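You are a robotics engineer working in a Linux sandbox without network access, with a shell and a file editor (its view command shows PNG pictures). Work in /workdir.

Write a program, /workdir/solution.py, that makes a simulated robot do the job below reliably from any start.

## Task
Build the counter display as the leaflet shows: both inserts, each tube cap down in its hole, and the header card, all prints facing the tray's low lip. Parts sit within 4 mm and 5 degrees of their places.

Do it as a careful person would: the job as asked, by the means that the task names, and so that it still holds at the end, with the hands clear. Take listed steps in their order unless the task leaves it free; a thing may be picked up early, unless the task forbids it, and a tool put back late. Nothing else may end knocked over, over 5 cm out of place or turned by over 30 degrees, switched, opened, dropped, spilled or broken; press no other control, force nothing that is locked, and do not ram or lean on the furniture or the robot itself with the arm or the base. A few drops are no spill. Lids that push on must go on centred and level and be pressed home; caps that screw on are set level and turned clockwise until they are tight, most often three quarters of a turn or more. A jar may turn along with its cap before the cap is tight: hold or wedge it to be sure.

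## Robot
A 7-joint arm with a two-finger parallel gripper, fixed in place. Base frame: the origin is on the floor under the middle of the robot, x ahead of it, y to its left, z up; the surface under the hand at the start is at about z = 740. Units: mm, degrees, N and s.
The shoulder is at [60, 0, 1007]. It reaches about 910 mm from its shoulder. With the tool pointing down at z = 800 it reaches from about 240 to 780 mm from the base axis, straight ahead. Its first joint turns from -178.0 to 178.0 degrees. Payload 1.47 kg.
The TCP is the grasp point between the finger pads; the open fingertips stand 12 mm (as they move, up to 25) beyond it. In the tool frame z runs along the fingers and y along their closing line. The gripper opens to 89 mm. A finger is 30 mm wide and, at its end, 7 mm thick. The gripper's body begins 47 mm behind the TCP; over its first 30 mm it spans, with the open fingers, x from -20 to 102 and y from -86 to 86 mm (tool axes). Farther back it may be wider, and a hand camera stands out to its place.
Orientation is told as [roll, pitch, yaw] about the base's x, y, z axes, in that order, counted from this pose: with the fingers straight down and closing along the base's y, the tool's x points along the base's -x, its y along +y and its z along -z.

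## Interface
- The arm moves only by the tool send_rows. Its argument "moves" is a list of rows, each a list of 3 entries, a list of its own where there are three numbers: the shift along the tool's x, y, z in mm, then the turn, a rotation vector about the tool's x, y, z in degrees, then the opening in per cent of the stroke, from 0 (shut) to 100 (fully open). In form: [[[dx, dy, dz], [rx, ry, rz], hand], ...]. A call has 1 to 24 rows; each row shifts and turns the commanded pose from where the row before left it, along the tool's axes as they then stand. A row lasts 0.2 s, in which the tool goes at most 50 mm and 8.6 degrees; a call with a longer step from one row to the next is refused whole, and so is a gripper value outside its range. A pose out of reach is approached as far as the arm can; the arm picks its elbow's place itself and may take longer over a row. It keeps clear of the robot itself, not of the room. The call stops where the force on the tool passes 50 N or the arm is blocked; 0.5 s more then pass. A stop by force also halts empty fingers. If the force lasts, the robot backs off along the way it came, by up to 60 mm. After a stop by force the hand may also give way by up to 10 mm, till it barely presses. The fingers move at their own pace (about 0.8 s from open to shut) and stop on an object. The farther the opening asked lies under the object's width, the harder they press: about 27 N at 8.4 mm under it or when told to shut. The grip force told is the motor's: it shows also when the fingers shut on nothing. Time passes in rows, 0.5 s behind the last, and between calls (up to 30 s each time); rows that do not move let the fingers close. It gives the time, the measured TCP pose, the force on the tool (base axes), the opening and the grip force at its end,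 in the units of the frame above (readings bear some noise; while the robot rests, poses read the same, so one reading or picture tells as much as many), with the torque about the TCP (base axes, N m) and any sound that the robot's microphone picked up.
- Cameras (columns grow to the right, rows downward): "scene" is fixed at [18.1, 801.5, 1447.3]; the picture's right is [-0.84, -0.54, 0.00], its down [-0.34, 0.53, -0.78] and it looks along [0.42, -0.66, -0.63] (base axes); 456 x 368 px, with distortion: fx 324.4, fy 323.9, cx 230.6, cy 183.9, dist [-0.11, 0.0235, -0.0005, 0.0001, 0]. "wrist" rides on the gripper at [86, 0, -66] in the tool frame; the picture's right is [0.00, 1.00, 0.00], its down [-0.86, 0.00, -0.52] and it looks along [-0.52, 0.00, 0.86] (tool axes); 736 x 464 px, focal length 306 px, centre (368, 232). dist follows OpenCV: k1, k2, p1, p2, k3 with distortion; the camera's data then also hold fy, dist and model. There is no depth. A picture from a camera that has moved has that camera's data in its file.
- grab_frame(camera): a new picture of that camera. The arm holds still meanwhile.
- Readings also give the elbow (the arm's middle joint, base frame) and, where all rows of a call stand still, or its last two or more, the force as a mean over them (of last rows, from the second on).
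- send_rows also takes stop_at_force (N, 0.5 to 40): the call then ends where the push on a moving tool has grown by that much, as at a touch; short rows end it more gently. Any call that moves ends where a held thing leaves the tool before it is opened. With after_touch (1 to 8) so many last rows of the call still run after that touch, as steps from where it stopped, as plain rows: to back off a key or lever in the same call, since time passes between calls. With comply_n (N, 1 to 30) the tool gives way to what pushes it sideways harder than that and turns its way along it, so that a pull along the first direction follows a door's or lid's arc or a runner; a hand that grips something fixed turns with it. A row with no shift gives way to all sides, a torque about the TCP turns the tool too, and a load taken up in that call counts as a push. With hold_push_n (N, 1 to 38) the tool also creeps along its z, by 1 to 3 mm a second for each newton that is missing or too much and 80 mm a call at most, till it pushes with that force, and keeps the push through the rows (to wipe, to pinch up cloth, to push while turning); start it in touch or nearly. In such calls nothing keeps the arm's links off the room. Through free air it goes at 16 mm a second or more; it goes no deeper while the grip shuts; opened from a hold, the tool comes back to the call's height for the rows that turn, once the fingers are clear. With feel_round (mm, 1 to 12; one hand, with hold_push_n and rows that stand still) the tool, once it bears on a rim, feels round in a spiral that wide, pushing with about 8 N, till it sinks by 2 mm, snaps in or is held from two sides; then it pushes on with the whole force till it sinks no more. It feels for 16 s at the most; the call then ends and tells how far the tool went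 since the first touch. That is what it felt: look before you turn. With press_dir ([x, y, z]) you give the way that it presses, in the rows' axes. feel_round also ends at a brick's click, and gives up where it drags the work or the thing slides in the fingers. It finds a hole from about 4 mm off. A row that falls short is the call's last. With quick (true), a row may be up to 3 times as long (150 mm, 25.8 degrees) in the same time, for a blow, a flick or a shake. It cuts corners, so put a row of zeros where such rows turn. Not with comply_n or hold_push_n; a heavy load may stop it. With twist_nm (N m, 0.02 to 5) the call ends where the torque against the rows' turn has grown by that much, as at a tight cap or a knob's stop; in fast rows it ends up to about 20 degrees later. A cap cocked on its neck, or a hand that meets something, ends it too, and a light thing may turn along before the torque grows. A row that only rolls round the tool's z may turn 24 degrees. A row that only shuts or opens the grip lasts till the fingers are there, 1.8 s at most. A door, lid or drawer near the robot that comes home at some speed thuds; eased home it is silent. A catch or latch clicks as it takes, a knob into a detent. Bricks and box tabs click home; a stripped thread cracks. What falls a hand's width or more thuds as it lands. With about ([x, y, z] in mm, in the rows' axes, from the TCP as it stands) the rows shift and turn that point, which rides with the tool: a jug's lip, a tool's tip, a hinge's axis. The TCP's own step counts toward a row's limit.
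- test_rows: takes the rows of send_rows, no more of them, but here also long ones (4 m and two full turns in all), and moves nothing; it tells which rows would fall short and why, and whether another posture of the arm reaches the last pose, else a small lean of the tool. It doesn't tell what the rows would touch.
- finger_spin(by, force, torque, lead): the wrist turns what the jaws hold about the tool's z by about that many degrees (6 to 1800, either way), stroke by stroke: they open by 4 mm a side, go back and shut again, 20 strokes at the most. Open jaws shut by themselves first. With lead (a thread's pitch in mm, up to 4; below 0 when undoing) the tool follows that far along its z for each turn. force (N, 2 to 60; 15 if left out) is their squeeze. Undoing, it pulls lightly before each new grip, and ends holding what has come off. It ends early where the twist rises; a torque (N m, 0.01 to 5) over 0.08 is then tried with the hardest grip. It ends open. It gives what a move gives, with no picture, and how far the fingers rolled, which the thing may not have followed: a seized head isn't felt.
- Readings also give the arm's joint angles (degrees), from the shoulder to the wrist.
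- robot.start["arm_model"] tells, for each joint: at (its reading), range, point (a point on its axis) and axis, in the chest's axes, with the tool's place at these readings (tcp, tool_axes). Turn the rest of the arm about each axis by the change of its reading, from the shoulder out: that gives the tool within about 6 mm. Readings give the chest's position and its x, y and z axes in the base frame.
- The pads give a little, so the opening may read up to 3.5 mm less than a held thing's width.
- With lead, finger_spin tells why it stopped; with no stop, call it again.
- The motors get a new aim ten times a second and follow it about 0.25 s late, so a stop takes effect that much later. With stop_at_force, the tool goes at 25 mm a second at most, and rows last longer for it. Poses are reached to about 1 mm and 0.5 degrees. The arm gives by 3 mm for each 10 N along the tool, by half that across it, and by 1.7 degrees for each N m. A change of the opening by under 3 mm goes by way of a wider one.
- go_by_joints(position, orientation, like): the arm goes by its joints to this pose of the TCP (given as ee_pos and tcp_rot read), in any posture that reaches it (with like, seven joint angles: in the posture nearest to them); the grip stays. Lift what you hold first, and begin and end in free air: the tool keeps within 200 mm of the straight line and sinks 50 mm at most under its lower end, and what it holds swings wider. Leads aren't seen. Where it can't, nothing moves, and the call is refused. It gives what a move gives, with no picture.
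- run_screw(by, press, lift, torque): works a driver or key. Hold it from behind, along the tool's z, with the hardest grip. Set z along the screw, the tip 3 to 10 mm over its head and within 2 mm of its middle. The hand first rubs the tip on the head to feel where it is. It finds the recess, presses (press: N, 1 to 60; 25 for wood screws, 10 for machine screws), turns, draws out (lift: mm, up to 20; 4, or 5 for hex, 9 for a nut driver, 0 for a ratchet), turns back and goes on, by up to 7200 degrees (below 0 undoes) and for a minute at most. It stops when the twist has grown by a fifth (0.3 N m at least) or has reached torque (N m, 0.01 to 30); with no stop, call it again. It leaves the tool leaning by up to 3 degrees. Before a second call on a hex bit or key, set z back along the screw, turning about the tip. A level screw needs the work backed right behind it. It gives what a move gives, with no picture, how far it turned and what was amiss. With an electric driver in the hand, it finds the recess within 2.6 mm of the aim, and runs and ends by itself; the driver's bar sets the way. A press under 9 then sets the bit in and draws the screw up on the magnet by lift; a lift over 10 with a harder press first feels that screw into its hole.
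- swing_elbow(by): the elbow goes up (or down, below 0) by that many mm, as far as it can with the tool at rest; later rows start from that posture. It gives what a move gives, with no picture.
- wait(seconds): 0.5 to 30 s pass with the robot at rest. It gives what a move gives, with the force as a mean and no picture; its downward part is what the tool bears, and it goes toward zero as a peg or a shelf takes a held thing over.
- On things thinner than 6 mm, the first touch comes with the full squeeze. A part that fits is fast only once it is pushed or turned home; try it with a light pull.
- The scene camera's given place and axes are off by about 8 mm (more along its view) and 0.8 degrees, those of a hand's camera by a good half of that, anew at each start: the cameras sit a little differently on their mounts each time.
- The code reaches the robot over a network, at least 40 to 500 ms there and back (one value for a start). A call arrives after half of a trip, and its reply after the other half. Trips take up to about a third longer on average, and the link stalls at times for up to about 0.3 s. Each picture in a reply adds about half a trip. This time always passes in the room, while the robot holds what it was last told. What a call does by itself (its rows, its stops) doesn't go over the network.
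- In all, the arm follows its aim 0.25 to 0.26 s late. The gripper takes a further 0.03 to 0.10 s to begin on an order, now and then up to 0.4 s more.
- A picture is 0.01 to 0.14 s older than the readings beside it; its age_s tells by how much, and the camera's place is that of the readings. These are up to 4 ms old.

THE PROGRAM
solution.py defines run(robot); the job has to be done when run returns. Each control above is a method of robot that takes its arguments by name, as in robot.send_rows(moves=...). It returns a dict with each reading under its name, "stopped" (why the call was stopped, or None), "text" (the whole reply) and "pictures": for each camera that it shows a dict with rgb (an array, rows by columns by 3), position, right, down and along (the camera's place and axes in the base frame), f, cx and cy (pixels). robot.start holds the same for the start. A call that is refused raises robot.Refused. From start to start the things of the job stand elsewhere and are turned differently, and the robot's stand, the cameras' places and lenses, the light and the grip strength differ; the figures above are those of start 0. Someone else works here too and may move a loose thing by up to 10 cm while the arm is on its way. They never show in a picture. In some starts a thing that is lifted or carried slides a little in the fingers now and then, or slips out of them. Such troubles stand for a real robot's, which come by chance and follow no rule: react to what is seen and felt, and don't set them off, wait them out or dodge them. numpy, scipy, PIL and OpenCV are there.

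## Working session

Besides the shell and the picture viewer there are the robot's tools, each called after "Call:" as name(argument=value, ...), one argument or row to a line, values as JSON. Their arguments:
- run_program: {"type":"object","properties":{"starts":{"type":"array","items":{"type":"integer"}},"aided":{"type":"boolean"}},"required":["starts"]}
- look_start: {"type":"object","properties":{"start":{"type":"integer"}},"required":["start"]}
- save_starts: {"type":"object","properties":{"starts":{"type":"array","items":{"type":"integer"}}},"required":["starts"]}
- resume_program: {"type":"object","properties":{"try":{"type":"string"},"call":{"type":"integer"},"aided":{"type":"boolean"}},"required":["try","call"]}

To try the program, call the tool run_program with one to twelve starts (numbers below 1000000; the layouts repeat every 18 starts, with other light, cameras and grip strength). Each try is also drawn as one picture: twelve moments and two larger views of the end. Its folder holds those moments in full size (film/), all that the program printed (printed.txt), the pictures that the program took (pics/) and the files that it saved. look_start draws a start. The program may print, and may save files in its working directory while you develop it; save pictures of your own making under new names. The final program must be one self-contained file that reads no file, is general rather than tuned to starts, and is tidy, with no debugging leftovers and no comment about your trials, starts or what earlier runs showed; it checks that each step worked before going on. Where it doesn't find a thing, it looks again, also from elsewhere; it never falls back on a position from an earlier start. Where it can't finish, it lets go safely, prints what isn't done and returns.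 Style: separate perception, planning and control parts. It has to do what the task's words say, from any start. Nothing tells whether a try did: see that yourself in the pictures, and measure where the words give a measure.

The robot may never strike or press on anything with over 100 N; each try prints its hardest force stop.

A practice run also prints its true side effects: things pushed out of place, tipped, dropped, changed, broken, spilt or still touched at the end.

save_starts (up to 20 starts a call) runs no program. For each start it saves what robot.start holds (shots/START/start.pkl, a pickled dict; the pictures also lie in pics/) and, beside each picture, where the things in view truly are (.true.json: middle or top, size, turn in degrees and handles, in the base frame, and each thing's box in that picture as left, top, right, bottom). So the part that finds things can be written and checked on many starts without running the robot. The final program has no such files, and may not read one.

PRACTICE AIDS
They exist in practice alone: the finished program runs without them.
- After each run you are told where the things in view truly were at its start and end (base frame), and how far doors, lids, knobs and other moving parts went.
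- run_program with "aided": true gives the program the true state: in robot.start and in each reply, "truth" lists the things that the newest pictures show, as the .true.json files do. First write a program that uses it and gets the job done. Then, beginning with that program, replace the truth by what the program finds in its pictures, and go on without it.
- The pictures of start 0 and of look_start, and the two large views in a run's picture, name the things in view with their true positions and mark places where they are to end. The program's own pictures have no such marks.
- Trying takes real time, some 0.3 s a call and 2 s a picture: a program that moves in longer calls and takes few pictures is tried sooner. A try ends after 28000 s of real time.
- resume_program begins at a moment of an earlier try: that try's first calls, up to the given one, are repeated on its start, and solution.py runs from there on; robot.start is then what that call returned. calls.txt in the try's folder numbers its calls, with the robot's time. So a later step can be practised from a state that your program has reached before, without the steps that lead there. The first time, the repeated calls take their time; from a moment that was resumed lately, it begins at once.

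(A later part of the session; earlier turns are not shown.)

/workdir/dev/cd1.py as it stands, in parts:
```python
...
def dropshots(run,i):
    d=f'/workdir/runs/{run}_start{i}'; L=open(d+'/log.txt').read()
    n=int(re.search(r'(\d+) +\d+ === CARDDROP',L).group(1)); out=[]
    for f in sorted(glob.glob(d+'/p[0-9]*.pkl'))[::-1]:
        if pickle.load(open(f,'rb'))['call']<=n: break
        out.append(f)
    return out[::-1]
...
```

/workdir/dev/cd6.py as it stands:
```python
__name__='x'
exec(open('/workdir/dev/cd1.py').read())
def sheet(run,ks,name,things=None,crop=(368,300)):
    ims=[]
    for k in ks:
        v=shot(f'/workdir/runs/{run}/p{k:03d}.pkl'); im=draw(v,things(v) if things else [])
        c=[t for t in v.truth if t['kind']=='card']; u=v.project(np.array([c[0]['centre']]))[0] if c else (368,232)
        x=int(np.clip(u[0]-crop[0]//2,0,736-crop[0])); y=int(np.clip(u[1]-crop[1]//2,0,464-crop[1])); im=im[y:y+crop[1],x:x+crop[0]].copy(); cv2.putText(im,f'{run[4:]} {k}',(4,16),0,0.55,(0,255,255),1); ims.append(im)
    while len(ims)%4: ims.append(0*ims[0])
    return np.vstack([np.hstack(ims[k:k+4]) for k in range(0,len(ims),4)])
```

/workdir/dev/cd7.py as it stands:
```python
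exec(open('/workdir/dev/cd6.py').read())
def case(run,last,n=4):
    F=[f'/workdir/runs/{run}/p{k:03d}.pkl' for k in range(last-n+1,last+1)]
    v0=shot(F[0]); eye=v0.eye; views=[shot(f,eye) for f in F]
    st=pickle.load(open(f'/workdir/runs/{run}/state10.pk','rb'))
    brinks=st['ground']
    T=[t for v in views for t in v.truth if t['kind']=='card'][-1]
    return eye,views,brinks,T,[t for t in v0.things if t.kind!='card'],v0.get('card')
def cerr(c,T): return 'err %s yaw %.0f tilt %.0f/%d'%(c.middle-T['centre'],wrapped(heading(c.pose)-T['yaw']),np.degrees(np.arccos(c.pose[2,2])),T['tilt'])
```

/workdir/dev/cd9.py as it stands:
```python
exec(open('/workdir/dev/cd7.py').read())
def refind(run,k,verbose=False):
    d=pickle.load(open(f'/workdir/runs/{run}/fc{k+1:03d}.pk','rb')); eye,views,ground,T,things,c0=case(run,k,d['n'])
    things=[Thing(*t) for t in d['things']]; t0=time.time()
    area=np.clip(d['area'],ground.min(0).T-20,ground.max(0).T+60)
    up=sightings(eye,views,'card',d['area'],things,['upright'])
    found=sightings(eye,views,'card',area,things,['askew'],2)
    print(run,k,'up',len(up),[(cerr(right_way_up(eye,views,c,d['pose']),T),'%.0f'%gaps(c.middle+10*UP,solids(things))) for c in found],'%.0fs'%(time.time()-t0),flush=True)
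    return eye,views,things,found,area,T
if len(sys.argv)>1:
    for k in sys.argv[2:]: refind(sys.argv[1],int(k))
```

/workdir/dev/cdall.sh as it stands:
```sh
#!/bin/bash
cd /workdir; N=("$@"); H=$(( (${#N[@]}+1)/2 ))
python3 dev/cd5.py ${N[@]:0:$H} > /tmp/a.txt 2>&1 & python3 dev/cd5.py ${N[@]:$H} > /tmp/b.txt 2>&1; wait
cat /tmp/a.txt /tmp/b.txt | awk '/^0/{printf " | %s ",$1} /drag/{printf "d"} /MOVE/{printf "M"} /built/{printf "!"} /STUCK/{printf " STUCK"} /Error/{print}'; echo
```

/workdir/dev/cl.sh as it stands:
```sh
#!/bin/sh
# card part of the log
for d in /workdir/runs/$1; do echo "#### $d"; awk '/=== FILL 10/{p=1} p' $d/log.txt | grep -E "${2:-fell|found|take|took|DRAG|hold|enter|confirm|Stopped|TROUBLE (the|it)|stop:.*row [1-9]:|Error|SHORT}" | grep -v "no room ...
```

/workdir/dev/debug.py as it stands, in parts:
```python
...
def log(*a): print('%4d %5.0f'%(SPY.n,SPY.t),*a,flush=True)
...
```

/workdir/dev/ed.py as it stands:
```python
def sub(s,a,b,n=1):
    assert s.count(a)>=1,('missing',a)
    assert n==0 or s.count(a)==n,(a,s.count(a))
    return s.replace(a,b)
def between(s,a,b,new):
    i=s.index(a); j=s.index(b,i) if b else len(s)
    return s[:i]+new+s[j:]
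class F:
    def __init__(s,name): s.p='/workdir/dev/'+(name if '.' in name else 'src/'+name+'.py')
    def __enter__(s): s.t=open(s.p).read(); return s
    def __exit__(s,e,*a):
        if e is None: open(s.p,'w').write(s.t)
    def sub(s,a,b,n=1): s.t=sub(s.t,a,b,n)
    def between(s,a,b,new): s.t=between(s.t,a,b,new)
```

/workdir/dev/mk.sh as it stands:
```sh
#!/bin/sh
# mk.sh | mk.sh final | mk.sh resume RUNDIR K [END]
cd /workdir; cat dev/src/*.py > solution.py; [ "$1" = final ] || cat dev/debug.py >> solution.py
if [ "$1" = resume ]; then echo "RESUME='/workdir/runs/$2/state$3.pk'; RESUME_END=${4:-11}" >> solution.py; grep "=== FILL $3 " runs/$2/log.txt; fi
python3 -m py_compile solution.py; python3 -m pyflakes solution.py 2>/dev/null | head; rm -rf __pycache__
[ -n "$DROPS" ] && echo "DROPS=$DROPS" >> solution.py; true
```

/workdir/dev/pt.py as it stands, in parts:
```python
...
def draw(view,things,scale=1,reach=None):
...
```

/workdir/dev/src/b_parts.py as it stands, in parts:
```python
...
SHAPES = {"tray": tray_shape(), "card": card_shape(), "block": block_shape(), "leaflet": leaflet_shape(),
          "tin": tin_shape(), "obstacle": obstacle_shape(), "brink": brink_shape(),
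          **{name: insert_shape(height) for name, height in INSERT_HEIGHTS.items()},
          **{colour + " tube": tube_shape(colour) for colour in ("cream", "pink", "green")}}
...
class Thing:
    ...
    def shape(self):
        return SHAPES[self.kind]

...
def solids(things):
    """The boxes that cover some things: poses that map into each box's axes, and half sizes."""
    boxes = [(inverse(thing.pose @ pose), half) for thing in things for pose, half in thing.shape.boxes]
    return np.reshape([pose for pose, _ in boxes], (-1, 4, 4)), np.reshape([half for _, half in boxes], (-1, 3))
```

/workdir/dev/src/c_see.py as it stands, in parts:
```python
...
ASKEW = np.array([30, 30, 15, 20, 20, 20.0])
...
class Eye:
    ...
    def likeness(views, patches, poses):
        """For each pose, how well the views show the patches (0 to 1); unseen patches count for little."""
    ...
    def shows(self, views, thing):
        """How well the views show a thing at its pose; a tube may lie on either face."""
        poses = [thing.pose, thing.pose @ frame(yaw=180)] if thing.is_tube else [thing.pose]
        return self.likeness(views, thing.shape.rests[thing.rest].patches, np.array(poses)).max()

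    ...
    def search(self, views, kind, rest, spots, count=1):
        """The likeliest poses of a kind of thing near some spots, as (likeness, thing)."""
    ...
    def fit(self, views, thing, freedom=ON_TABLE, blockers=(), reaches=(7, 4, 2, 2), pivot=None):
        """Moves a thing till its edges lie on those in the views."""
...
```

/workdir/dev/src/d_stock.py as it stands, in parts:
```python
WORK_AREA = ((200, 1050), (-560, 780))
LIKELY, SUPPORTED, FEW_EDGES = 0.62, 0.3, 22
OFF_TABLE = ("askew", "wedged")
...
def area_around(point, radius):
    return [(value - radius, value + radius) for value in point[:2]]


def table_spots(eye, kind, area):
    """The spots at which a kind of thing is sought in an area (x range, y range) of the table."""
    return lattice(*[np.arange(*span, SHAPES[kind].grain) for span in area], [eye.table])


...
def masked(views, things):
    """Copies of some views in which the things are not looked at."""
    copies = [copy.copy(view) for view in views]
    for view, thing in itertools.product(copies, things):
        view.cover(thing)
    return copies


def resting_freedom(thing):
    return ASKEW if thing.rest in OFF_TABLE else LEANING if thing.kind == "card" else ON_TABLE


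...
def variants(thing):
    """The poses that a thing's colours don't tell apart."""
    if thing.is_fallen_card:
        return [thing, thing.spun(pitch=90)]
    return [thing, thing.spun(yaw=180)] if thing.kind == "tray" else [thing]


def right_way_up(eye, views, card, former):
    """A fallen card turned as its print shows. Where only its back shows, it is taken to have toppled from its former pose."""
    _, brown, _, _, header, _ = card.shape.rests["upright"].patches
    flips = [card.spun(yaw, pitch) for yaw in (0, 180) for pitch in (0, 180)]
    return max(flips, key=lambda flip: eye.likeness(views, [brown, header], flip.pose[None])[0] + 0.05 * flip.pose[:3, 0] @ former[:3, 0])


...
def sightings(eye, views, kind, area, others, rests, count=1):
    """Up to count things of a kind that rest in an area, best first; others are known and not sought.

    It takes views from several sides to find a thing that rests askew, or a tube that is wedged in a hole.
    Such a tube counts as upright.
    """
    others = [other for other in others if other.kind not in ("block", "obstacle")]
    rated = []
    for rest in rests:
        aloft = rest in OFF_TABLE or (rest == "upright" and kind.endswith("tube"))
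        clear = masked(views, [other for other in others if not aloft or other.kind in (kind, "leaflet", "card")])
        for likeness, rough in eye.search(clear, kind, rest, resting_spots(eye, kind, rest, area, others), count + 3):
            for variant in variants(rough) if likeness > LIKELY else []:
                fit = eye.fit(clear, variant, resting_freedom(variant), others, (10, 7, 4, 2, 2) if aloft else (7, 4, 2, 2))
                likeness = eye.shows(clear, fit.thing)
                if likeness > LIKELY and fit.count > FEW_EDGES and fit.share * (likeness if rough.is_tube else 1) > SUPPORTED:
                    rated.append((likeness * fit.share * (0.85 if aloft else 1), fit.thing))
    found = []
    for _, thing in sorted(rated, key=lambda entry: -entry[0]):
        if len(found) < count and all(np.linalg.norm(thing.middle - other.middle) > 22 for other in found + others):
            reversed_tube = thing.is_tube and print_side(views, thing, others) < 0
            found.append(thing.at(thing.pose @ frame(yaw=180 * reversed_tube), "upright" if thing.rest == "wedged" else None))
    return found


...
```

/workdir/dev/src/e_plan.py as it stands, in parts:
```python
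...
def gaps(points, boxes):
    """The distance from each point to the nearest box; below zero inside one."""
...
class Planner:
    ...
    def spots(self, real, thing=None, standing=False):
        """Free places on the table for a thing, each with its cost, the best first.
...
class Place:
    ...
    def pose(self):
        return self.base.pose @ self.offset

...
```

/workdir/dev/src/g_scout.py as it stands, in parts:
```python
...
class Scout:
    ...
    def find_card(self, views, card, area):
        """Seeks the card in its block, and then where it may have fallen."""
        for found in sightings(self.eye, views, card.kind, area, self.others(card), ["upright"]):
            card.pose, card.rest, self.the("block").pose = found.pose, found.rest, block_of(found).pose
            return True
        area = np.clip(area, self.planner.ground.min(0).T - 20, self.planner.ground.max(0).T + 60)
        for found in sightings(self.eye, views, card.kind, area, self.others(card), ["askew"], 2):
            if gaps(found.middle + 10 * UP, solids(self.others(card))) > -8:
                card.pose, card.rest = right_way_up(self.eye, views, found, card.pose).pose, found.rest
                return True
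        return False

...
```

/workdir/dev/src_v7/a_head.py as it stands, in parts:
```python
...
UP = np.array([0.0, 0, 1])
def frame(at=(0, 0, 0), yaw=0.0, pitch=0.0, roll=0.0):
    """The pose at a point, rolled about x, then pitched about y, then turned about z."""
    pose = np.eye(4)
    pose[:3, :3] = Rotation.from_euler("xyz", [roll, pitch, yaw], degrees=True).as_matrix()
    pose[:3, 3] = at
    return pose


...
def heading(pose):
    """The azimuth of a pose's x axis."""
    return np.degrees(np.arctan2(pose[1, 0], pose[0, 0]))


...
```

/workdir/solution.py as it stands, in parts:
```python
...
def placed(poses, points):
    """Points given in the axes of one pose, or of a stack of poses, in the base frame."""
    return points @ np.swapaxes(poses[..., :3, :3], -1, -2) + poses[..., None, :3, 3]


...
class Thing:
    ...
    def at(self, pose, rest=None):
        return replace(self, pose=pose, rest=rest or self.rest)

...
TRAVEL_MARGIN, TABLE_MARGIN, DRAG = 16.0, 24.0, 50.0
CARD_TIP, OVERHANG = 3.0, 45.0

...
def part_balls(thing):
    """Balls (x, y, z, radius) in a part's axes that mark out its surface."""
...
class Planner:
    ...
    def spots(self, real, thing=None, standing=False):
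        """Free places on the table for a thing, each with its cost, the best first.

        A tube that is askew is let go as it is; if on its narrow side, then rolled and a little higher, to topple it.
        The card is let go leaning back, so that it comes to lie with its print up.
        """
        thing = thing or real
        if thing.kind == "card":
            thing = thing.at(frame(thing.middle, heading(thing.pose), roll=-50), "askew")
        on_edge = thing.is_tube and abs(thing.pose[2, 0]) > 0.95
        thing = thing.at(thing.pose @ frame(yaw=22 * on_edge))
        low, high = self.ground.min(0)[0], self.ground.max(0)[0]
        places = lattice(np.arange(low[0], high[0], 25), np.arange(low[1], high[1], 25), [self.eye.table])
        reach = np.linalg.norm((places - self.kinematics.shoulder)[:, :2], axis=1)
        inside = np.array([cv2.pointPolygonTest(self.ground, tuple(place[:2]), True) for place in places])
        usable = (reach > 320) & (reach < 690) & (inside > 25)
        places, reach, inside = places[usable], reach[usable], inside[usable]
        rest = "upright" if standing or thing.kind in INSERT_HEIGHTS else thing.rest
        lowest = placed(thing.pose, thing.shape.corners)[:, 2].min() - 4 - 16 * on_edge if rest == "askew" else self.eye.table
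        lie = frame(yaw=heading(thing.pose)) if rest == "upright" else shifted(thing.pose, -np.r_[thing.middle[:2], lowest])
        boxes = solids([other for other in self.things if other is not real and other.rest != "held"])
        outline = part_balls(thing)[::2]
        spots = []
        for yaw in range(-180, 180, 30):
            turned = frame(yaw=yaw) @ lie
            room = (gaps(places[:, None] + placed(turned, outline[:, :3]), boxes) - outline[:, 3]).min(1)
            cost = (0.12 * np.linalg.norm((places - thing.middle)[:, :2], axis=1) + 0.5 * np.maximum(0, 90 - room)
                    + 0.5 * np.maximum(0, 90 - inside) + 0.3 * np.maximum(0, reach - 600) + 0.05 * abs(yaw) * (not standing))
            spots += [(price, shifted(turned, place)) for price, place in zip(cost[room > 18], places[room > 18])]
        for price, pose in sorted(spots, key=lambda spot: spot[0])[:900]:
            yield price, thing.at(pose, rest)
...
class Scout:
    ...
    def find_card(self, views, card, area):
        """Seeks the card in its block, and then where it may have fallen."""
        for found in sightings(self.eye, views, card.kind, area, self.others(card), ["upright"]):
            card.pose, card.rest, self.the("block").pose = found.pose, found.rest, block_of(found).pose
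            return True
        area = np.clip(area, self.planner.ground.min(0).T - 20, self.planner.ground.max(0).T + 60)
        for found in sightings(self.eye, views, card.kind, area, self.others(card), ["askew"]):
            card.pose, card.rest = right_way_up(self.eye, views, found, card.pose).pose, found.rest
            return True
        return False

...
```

```bash
cd /workdir; cat > /tmp/t.py <<'E'
exec(open('/workdir/dev/cd9.py').read().split("if len(sys.argv)")[0])
run='043_start124'
eye,views,things,found,area,T=refind(run,109); true=found[0]
eye,views,things,found,area,T=refind(run,95)
others=[o for o in things if o.kind!='block']; clear=masked(views,[o for o in others if o.kind=='leaflet'])
f=eye.fit(clear,true,ASKEW,others,(4,2,2)); print('true',cerr(f.thing,T),f.count,f.share,eye.shows(clear,f.thing),[round(eye.likeness(clear,[p],f.thing.pose[None])[0],2) for p in true.shape.rests['askew'].patches])
for l,r in eye.search(clear,'card','askew',table_spots(eye,'card',area),5):
    print('  rough %.2f'%l,cerr(r,T))
    for v in variants(r):
        f=eye.fit(clear,v,ASKEW,others,(10,7,4,2,2)); print('      ',cerr(f.thing,T),f.count,'%.2f like %.2f'%(f.share,eye.shows(clear,f.thing)))
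cv2.imwrite('/workdir/view/a.png',np.vstack([np.hstack([cv2.resize(draw(v,[true]),None,fx=.45,fy=.45,interpolation=cv2.INTER_AREA) for v in clear]),np.hstack([cv2.resize(cv2.cvtColor(v.maps['print'],cv2.COLOR_GRAY2BGR),None,fx=.45,fy=.45) for v in clear])]))
E
python3 /tmp/t.py
```

```text
043_start124 109 up 0 [('err [0.61 0.28 0.57] yaw 0 tilt 22/22', '-1')] 11s
043_start124 95 up 0 [] 13s
true err [ 0.03 -0.2  -0.31] yaw 0 tilt 21/22 453 0.6874051593323217 0.758641600712301 [np.float64(0.85), np.float64(0.71), np.float64(0.73), np.float64(0.75)]
  rough 0.79 err [ 5.62 20.65 13.75] yaw 176 tilt 23/22
       err [ 1.18 17.4  17.27] yaw 179 tilt 21/22 111 0.17 like 0.73
       err [ 6.81 17.49 16.65] yaw 66 tilt 99/22 104 0.15 like 0.71
  rough 0.78 err [ 6.63 29.82 27.33] yaw -176 tilt 17/22
       err [ 2.16 28.4  28.15] yaw -175 tilt 17/22 78 0.12 like 0.71
       err [ 7.85 26.14 27.61] yaw 68 tilt 97/22 78 0.12 like 0.69
  rough 0.78 err [14.97 12.51  2.74] yaw 2 tilt 23/22
       err [10.65  1.    6.43] yaw -1 tilt 24/22 154 0.23 like 0.75
       err [12.58  2.25 10.28] yaw -51 tilt 74/22 42 0.06 like 0.70
  rough 0.77 err [  3.74 -15.92  23.2 ] yaw -1 tilt 36/22
       err [  3.68 -19.38  13.38] yaw 1 tilt 37/22 87 0.12 like 0.75
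       err [  5.52 -21.16  19.32] yaw -88 tilt 89/22 195 0.26 like 0.71
  rough 0.77 err [ 4.4   2.81 15.84] yaw 9 tilt 13/22
       err [0.42 0.22 2.63] yaw 1 tilt 17/22 103 0.21 like 0.70
       err [ 6.41  1.01 16.31] yaw -46 tilt 81/22 33 0.06 like 0.72
```

View /workdir/view/a.png

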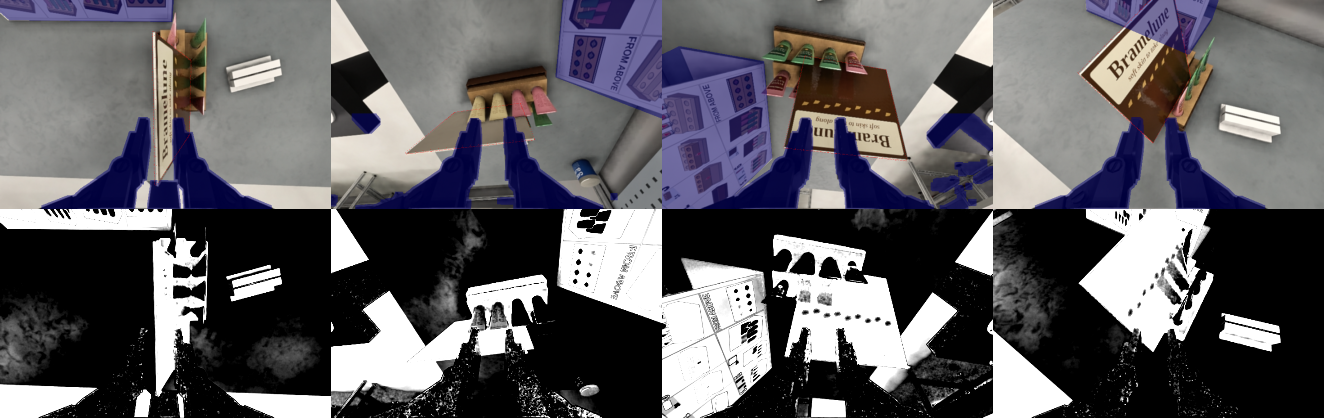

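```bash
cd /workdir; cat > dev/cd10.py <<'E'
exec(open('/workdir/dev/cd7.py').read())
import os
cases=[('041_start5',k,4) for k in (96,76,70)]+[('041_start4',120,4),('041_start3',79,4)]+[(f'039_start{i}',int(dropshots('039',i)[-8][-7:-4]),4) for i in range(12)]
for d in sorted(glob.glob('/workdir/runs/04[23]_start*')):
    m=re.findall(r'find_card p(\d+) (\d+)',open(d+'/log.txt').read().split('CARDDROP')[1]); cases+=[(d.split('/')[-1],int(k),int(n)) for k,n in (m if d.endswith('124') else m[:1])]
for run,k,n in cases[int(sys.argv[1])::2]:
    eye,views,ground,T,things,c0=case(run,k,n); others=[o for o in things if o.kind not in('block','obstacle')]; clear=masked(views,[o for o in others if o.kind=='leaflet'])
    area=np.clip(area_around(c0.middle,190),ground.min(0).T-20,ground.max(0).T+60); R=eye.search(clear,'card','askew',table_spots(eye,'card',area),5); s=f'{run[:3]}_{run[9:]} {k}'
    for reaches in ((10,7,4,2,2),(24,18,14,10,7,4,2,2)):
        good,bad=[0],[0]
        for l,r in R:
            for v in variants(r):
                f=eye.fit(clear,v,ASKEW,others,reaches); ok=np.linalg.norm(f.thing.middle-T['centre'])<3.5 and abs((heading(f.thing.pose)-T['yaw']+90)%180-90)<4
                if eye.shows(clear,f.thing)>LIKELY: (good if ok else bad).append(f.share)
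        s+=' | %.2f x%d bad %.2f'%(max(good),len(good)-1,max(bad))
    print(s,flush=True)
E
python3 dev/cd10.py 0 > /tmp/a.txt 2>&1 & python3 dev/cd10.py 1 > /tmp/b.txt 2>&1; wait; cat /tmp/a.txt /tmp/b.txt
```

```text
041_5 96 | 0.67 x4 bad 0.42 | 0.67 x5 bad 0.39
041_5 70 | 0.82 x5 bad 0.47 | 0.82 x5 bad 0.47
041_3 79 | 0.80 x2 bad 0.44 | 0.80 x2 bad 0.55
039_1 74 | 0.93 x5 bad 0.51 | 0.93 x5 bad 0.45
039_3 74 | 0.77 x1 bad 0.40 | 0.77 x1 bad 0.46
039_5 69 | 0.83 x4 bad 0.44 | 0.83 x5 bad 0.44
039_7 70 | 0.85 x2 bad 0.47 | 0.85 x3 bad 0.42
039_9 106 | 0.96 x4 bad 0.48 | 0.96 x5 bad 0.48
039_11 77 | 0.99 x4 bad 0.51 | 0.99 x5 bad 0.40
042_121 79 | 0.97 x3 bad 0.51 | 0.97 x4 bad 0.38
042_123 66 | 0.82 x5 bad 0.45 | 0.83 x5 bad 0.38
042_128 70 | 0.85 x3 bad 0.49 | 0.86 x4 bad 0.39
043_122 80 | 0.78 x4 bad 0.41 | 0.78 x4 bad 0.42
043_124 95 | 0.65 x1 bad 0.24 | 0.69 x2 bad 0.46
043_124 109 | 0.77 x2 bad 0.51 | 0.72 x3 bad 0.51
043_127 84 | 0.99 x3 bad 0.46 | 0.99 x3 bad 0.45
041_5 76 | 0.87 x3 bad 0.43 | 0.88 x3 bad 0.41
041_4 120 | 0.63 x4 bad 0.43 | 0.63 x4 bad 0.43
039_0 73 | 0.79 x5 bad 0.42 | 0.79 x5 bad 0.28
039_2 81 | 0.78 x4 bad 0.33 | 0.78 x5 bad 0.39
039_4 87 | 0.83 x1 bad 0.35 | 0.83 x1 bad 0.34
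039_6 107 | 0.79 x4 bad 0.46 | 0.80 x4 bad 0.46
039_8 72 | 0.90 x1 bad 0.45 | 0.90 x2 bad 0.41
039_10 85 | 0.78 x5 bad 0.43 | 0.78 x5 bad 0.31
042_120 71 | 0.86 x5 bad 0.46 | 0.86 x5 bad 0.40
042_122 91 | 0.82 x3 bad 0.34 | 0.82 x5 bad 0.35
042_127 92 | 0.97 x3 bad 0.59 | 0.97 x3 bad 0.44
043_10 102 | 0.80 x5 bad 0.47 | 0.80 x5 bad 0.40
043_123 83 | 0.00 x0 bad 0.32 | 0.00 x0 bad 0.34
043_124 102 | 0.72 x1 bad 0.53 | 0.72 x1 bad 0.54
043_124 114 | 0.00 x0 bad 0.38 | 0.00 x0 bad 0.36
043_3 83 | 0.78 x2 bad 0.37 | 0.79 x4 bad 0.51
```

```bash
cd /workdir; python3 - <<'E'
exec(open('/workdir/dev/ed.py').read())
with F('g_scout') as f:
    f.sub('''        for found in sightings(self.eye, views, card.kind, area, self.others(card), ["askew"], 2):
            if gaps(found.middle + 10 * UP, solids(self.others(card))) > -8:
                card.pose, card.rest = right_way_up(self.eye, views, found, card.pose).pose, found.rest
                return True
''','''        for found in sightings(self.eye, views, card.kind, area, self.others(card), ["askew"]):
            card.pose, card.rest = right_way_up(self.eye, views, found, card.pose).pose, found.rest
            return True
''')
with F('d_stock') as f:
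    f.sub('''            for variant in variants(rough) if likeness > LIKELY else []:
                fit = eye.fit(clear, variant, resting_freedom(variant), others, (10, 7, 4, 2, 2) if aloft else (7, 4, 2, 2))
''','''            reaches, support = ((24, 18, 14, 10), MOST_EDGES) if rough.is_fallen_card else ((10,) * aloft, SUPPORTED)
            for variant in variants(rough) if likeness > LIKELY else []:
                fit = eye.fit(clear, variant, resting_freedom(variant), others, (*reaches, 7, 4, 2, 2))
''')
    f.sub("(likeness if rough.is_tube else 1) > SUPPORTED:","(likeness if rough.is_tube else 1) > support:")
    f.sub("LIKELY, SUPPORTED, FEW_EDGES = 0.62, 0.3, 22","LIKELY, SUPPORTED, MOST_EDGES, FEW_EDGES = 0.62, 0.3, 0.56, 22")
E
W=150 dev/cl.sh '043_start123' | grep -v "stop:\|hold p" | head -12;  W=150 dev/cl.sh '043_start10' | grep -v "stop:\|hold p"| head -30; dev/cdall.sh 042_122 042_123 042_127 039_{10,8,9,11} 041_3 039_{0,1,2,3,4,5,6,7}
```

```text
#### /workdir/runs/043_start123
 605  1090 take card upright [ 737.8 -214.3  848.3] -> built [566.5  64.  844.4] top cost 64/0/16
 617  1111   took w 2.9
 621  1118   fell [([622.0, -297.0, 741.0], 22.0, 90)] block [ 741.3 -214.3  757.4] tray [561.1   5.5 759.4]
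 621  1118   TROUBLE the arm was stopped
 640  1153   found True askew [ 621.9 -297.3  742.2] hd 22 err [-0.1 -0.3  1.2  0.5] tilt 90
 690  1240 DRAG card [ 621.9 -297.3  742.2] hd 22 at [ 621.9 -297.3  763. ] way [-152.5   96.5    0. ] turn -54
 713  1292   found True askew [ 476.1 -202.7  742.3] hd -24 err [ 0.1  0.3  1.3 -0.3] tilt 90
 713  1292 DRAG card [ 476.1 -202.7  742.3] hd -24 at [ 476.1 -202.7  763.1] way [ -54.5 -190.6    0. ] turn -55
 735  1368   found True askew [ 423.5 -392.   742.1] hd -75 err [-0.5  0.   1.1 -0.1] tilt 90
 735  1368 take card askew [ 423.5 -392.   742.1] -> built [566.3  64.3 844.4] top cost 190/10/30
 748  1412   took w 3.0
#### /workdir/runs/043_start10
 773  1251 take card upright [ 730.8 -159.9  848.3] -> built [609.9  88.6 844.4] top cost 28/0/13
 785  1270   took w 2.7
 789  1275   fell [([689.0, 1.0, 772.0], 177.0, 72)] block [ 734.1 -160.6  757.4] tray [614.3 147.1 759.4]
 789  1275   TROUBLE the arm was stopped
 808  1307   found True askew [688.5   0.6 772.9] hd 177 err [-0.5 -0.4  0.9  0.3] tilt 72
 808  1307 take card askew [688.5   0.6 772.9] -> askew [651.7 -51.  809.7] top cost 278/21/43
 821  1353   took w 3.0
 844  1399   found True askew [656.3 -46.4 759.6] hd 179 err [ 0.3 -0.4 -0.4  0. ] tilt 88
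 874  1456 DRAG card [656.3 -46.4 759.6] hd 179 at [602.1 -45.4 771.4] way [-134.3 -161.9    0. ] turn -70
 879  1473   SHORT 24 [np.float64(202.0), np.float64(193.0), np.float64(185.0), np.float64(176.0), np.float64(167.0), np.float64(158.0), np.float64(15
 897  1505   found True askew [ 569.7 -204.6  740.4] hd 148 err [ 0.7 -0.6 -0.6  0.1] tilt 90
 897  1505 DRAG card [ 569.7 -204.6  740.4] hd 148 at [ 569.7 -204.6  761.2] way [-111.    -8.5    0. ] turn -27
 920  1567   found True askew [ 462.  -214.5  741.2] hd 123 err [-1.  -0.5  0.2  0.3] tilt 90
 920  1567 take card askew [ 462.  -214.5  741.2] -> built [609.7  89.1 844.4] top cost 240/5/29
 932  1605   took w 2.8
 950  1633   enter True at [ 0.3  0.  10.4] [-0.5, 0.4, 0.6] [0.02, 0.03, 0.03]
 954  1637   confirm True err [ 1.2 -0.1  0.4 -0.1] tilt 0
 | 042_122 dM! | 042_123 dddM! | 042_127 ddM! | 039_10 ddM! | 039_8 MdddM! | 039_9 ddM! | 039_11 M! | 041_3 MdddM! | 039_0 MdddM! | 039_1 MdddM! | 039_2 MdM! | 039_3 MddM! | 039_4 MddM! | 039_5 ddddM! | 039_6 ddddM! | 039_7 MddM!
```

```bash
cd /workdir; cat > /tmp/t.py <<'E'
exec(open('/workdir/dev/cd9.py').read().split("if len(sys.argv)")[0])
eye,views,things,found,area,T=refind('043_start123',83); print(area,T['centre'])
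others=[o for o in things if o.kind!='block']; clear=masked(views,[o for o in others if o.kind=='leaflet'])
way=SHAPES['card'].rests['askew']; spots=np.vstack([table_spots(eye,'card',area)+h*UP for h in way.heights])
sc=eye.likeness(clear,way.patches[:1],np.array([frame(s,-90)@way.pose for s in spots])); o=np.argsort(-sc)
d=np.linalg.norm(spots[o]-T['centre'],axis=1); print(len(spots),sc[o][[0,500,1499,3000]],np.nonzero(d<10)[0],sc[o][d<10])
for l,r in eye.search(clear,'card','askew',table_spots(eye,'card',area),5): print('  rough %.2f'%l,cerr(r,T))
cv2.imwrite('/workdir/view/a.png',np.vstack([np.hstack([cv2.resize(draw(v,[]),None,fx=.45,fy=.45,interpolation=cv2.INTER_AREA) for v in clear]),np.hstack([cv2.resize(cv2.cvtColor(v.maps['print'],cv2.COLOR_GRAY2BGR),None,fx=.45,fy=.45) for v in clear])]))
E
python3 /tmp/t.py; grep find_card runs/043_start123/log.txt
```

```text
043_start123 83 up 0 [] 12s
[[ 441.58  821.58]
 [-258.7   121.3 ]] [622.0, -297.0, 741.0]
32256 [0.93 0.71 0.61 0.53] [] []
  rough 0.81 err [-14.01  38.18   5.63] yaw 178 tilt 20/90
  rough 0.79 err [-25.07  53.09  16.41] yaw -178 tilt 10/90
  rough 0.78 err [67.2  39.07  2.43] yaw 97 tilt 77/90
  rough 0.78 err [-35.57  67.16  29.74] yaw 3 tilt 2/90
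  rough 0.76 err [83.08 36.41 36.65] yaw 80 tilt 77/90
 640  1153   find_card p083 4
 713  1292   find_card p092 4
 735  1368   find_card p096 4
```

```bash
cd /workdir; python3 - <<'E'
exec(open('/workdir/dev/ed.py').read())
with F('e_plan') as f:
    f.sub('''        thing = thing or real
        if thing.kind == "card":
            thing = thing.at(frame(thing.middle, heading(thing.pose), roll=-50), "askew")
''','''        thing, outline = thing or real, part_balls(real)[::2]
        if thing.kind == "card":
            thing = thing.at(frame(thing.middle, heading(thing.pose), roll=-CARD_LEAN), "askew")
            outline[:, :3] = placed(frame(roll=CARD_LEAN - 90), outline[:, :3])
''')
    f.sub('''        outline = part_balls(thing)[::2]
''','')
    f.sub("CARD_TIP, OVERHANG = 3.0, 45.0","CARD_TIP, CARD_LEAN, OVERHANG = 3.0, 50.0, 45.0")
E
dev/cdall.sh 039_8 041_3 039_{0,1,2,3,4,7};  dev/mk.sh; echo "CARDDROP=[4,7,10,9,16,5,9,12,19,6,8,14]" >> solution.py
```

```text
 | 039_8 MdM! | 041_3 MdM! | 039_0 MddM! | 039_1 MdM! | 039_2 MdM! | 039_3 MddM! | 039_4 MddM! | 039_7 MddM!
```

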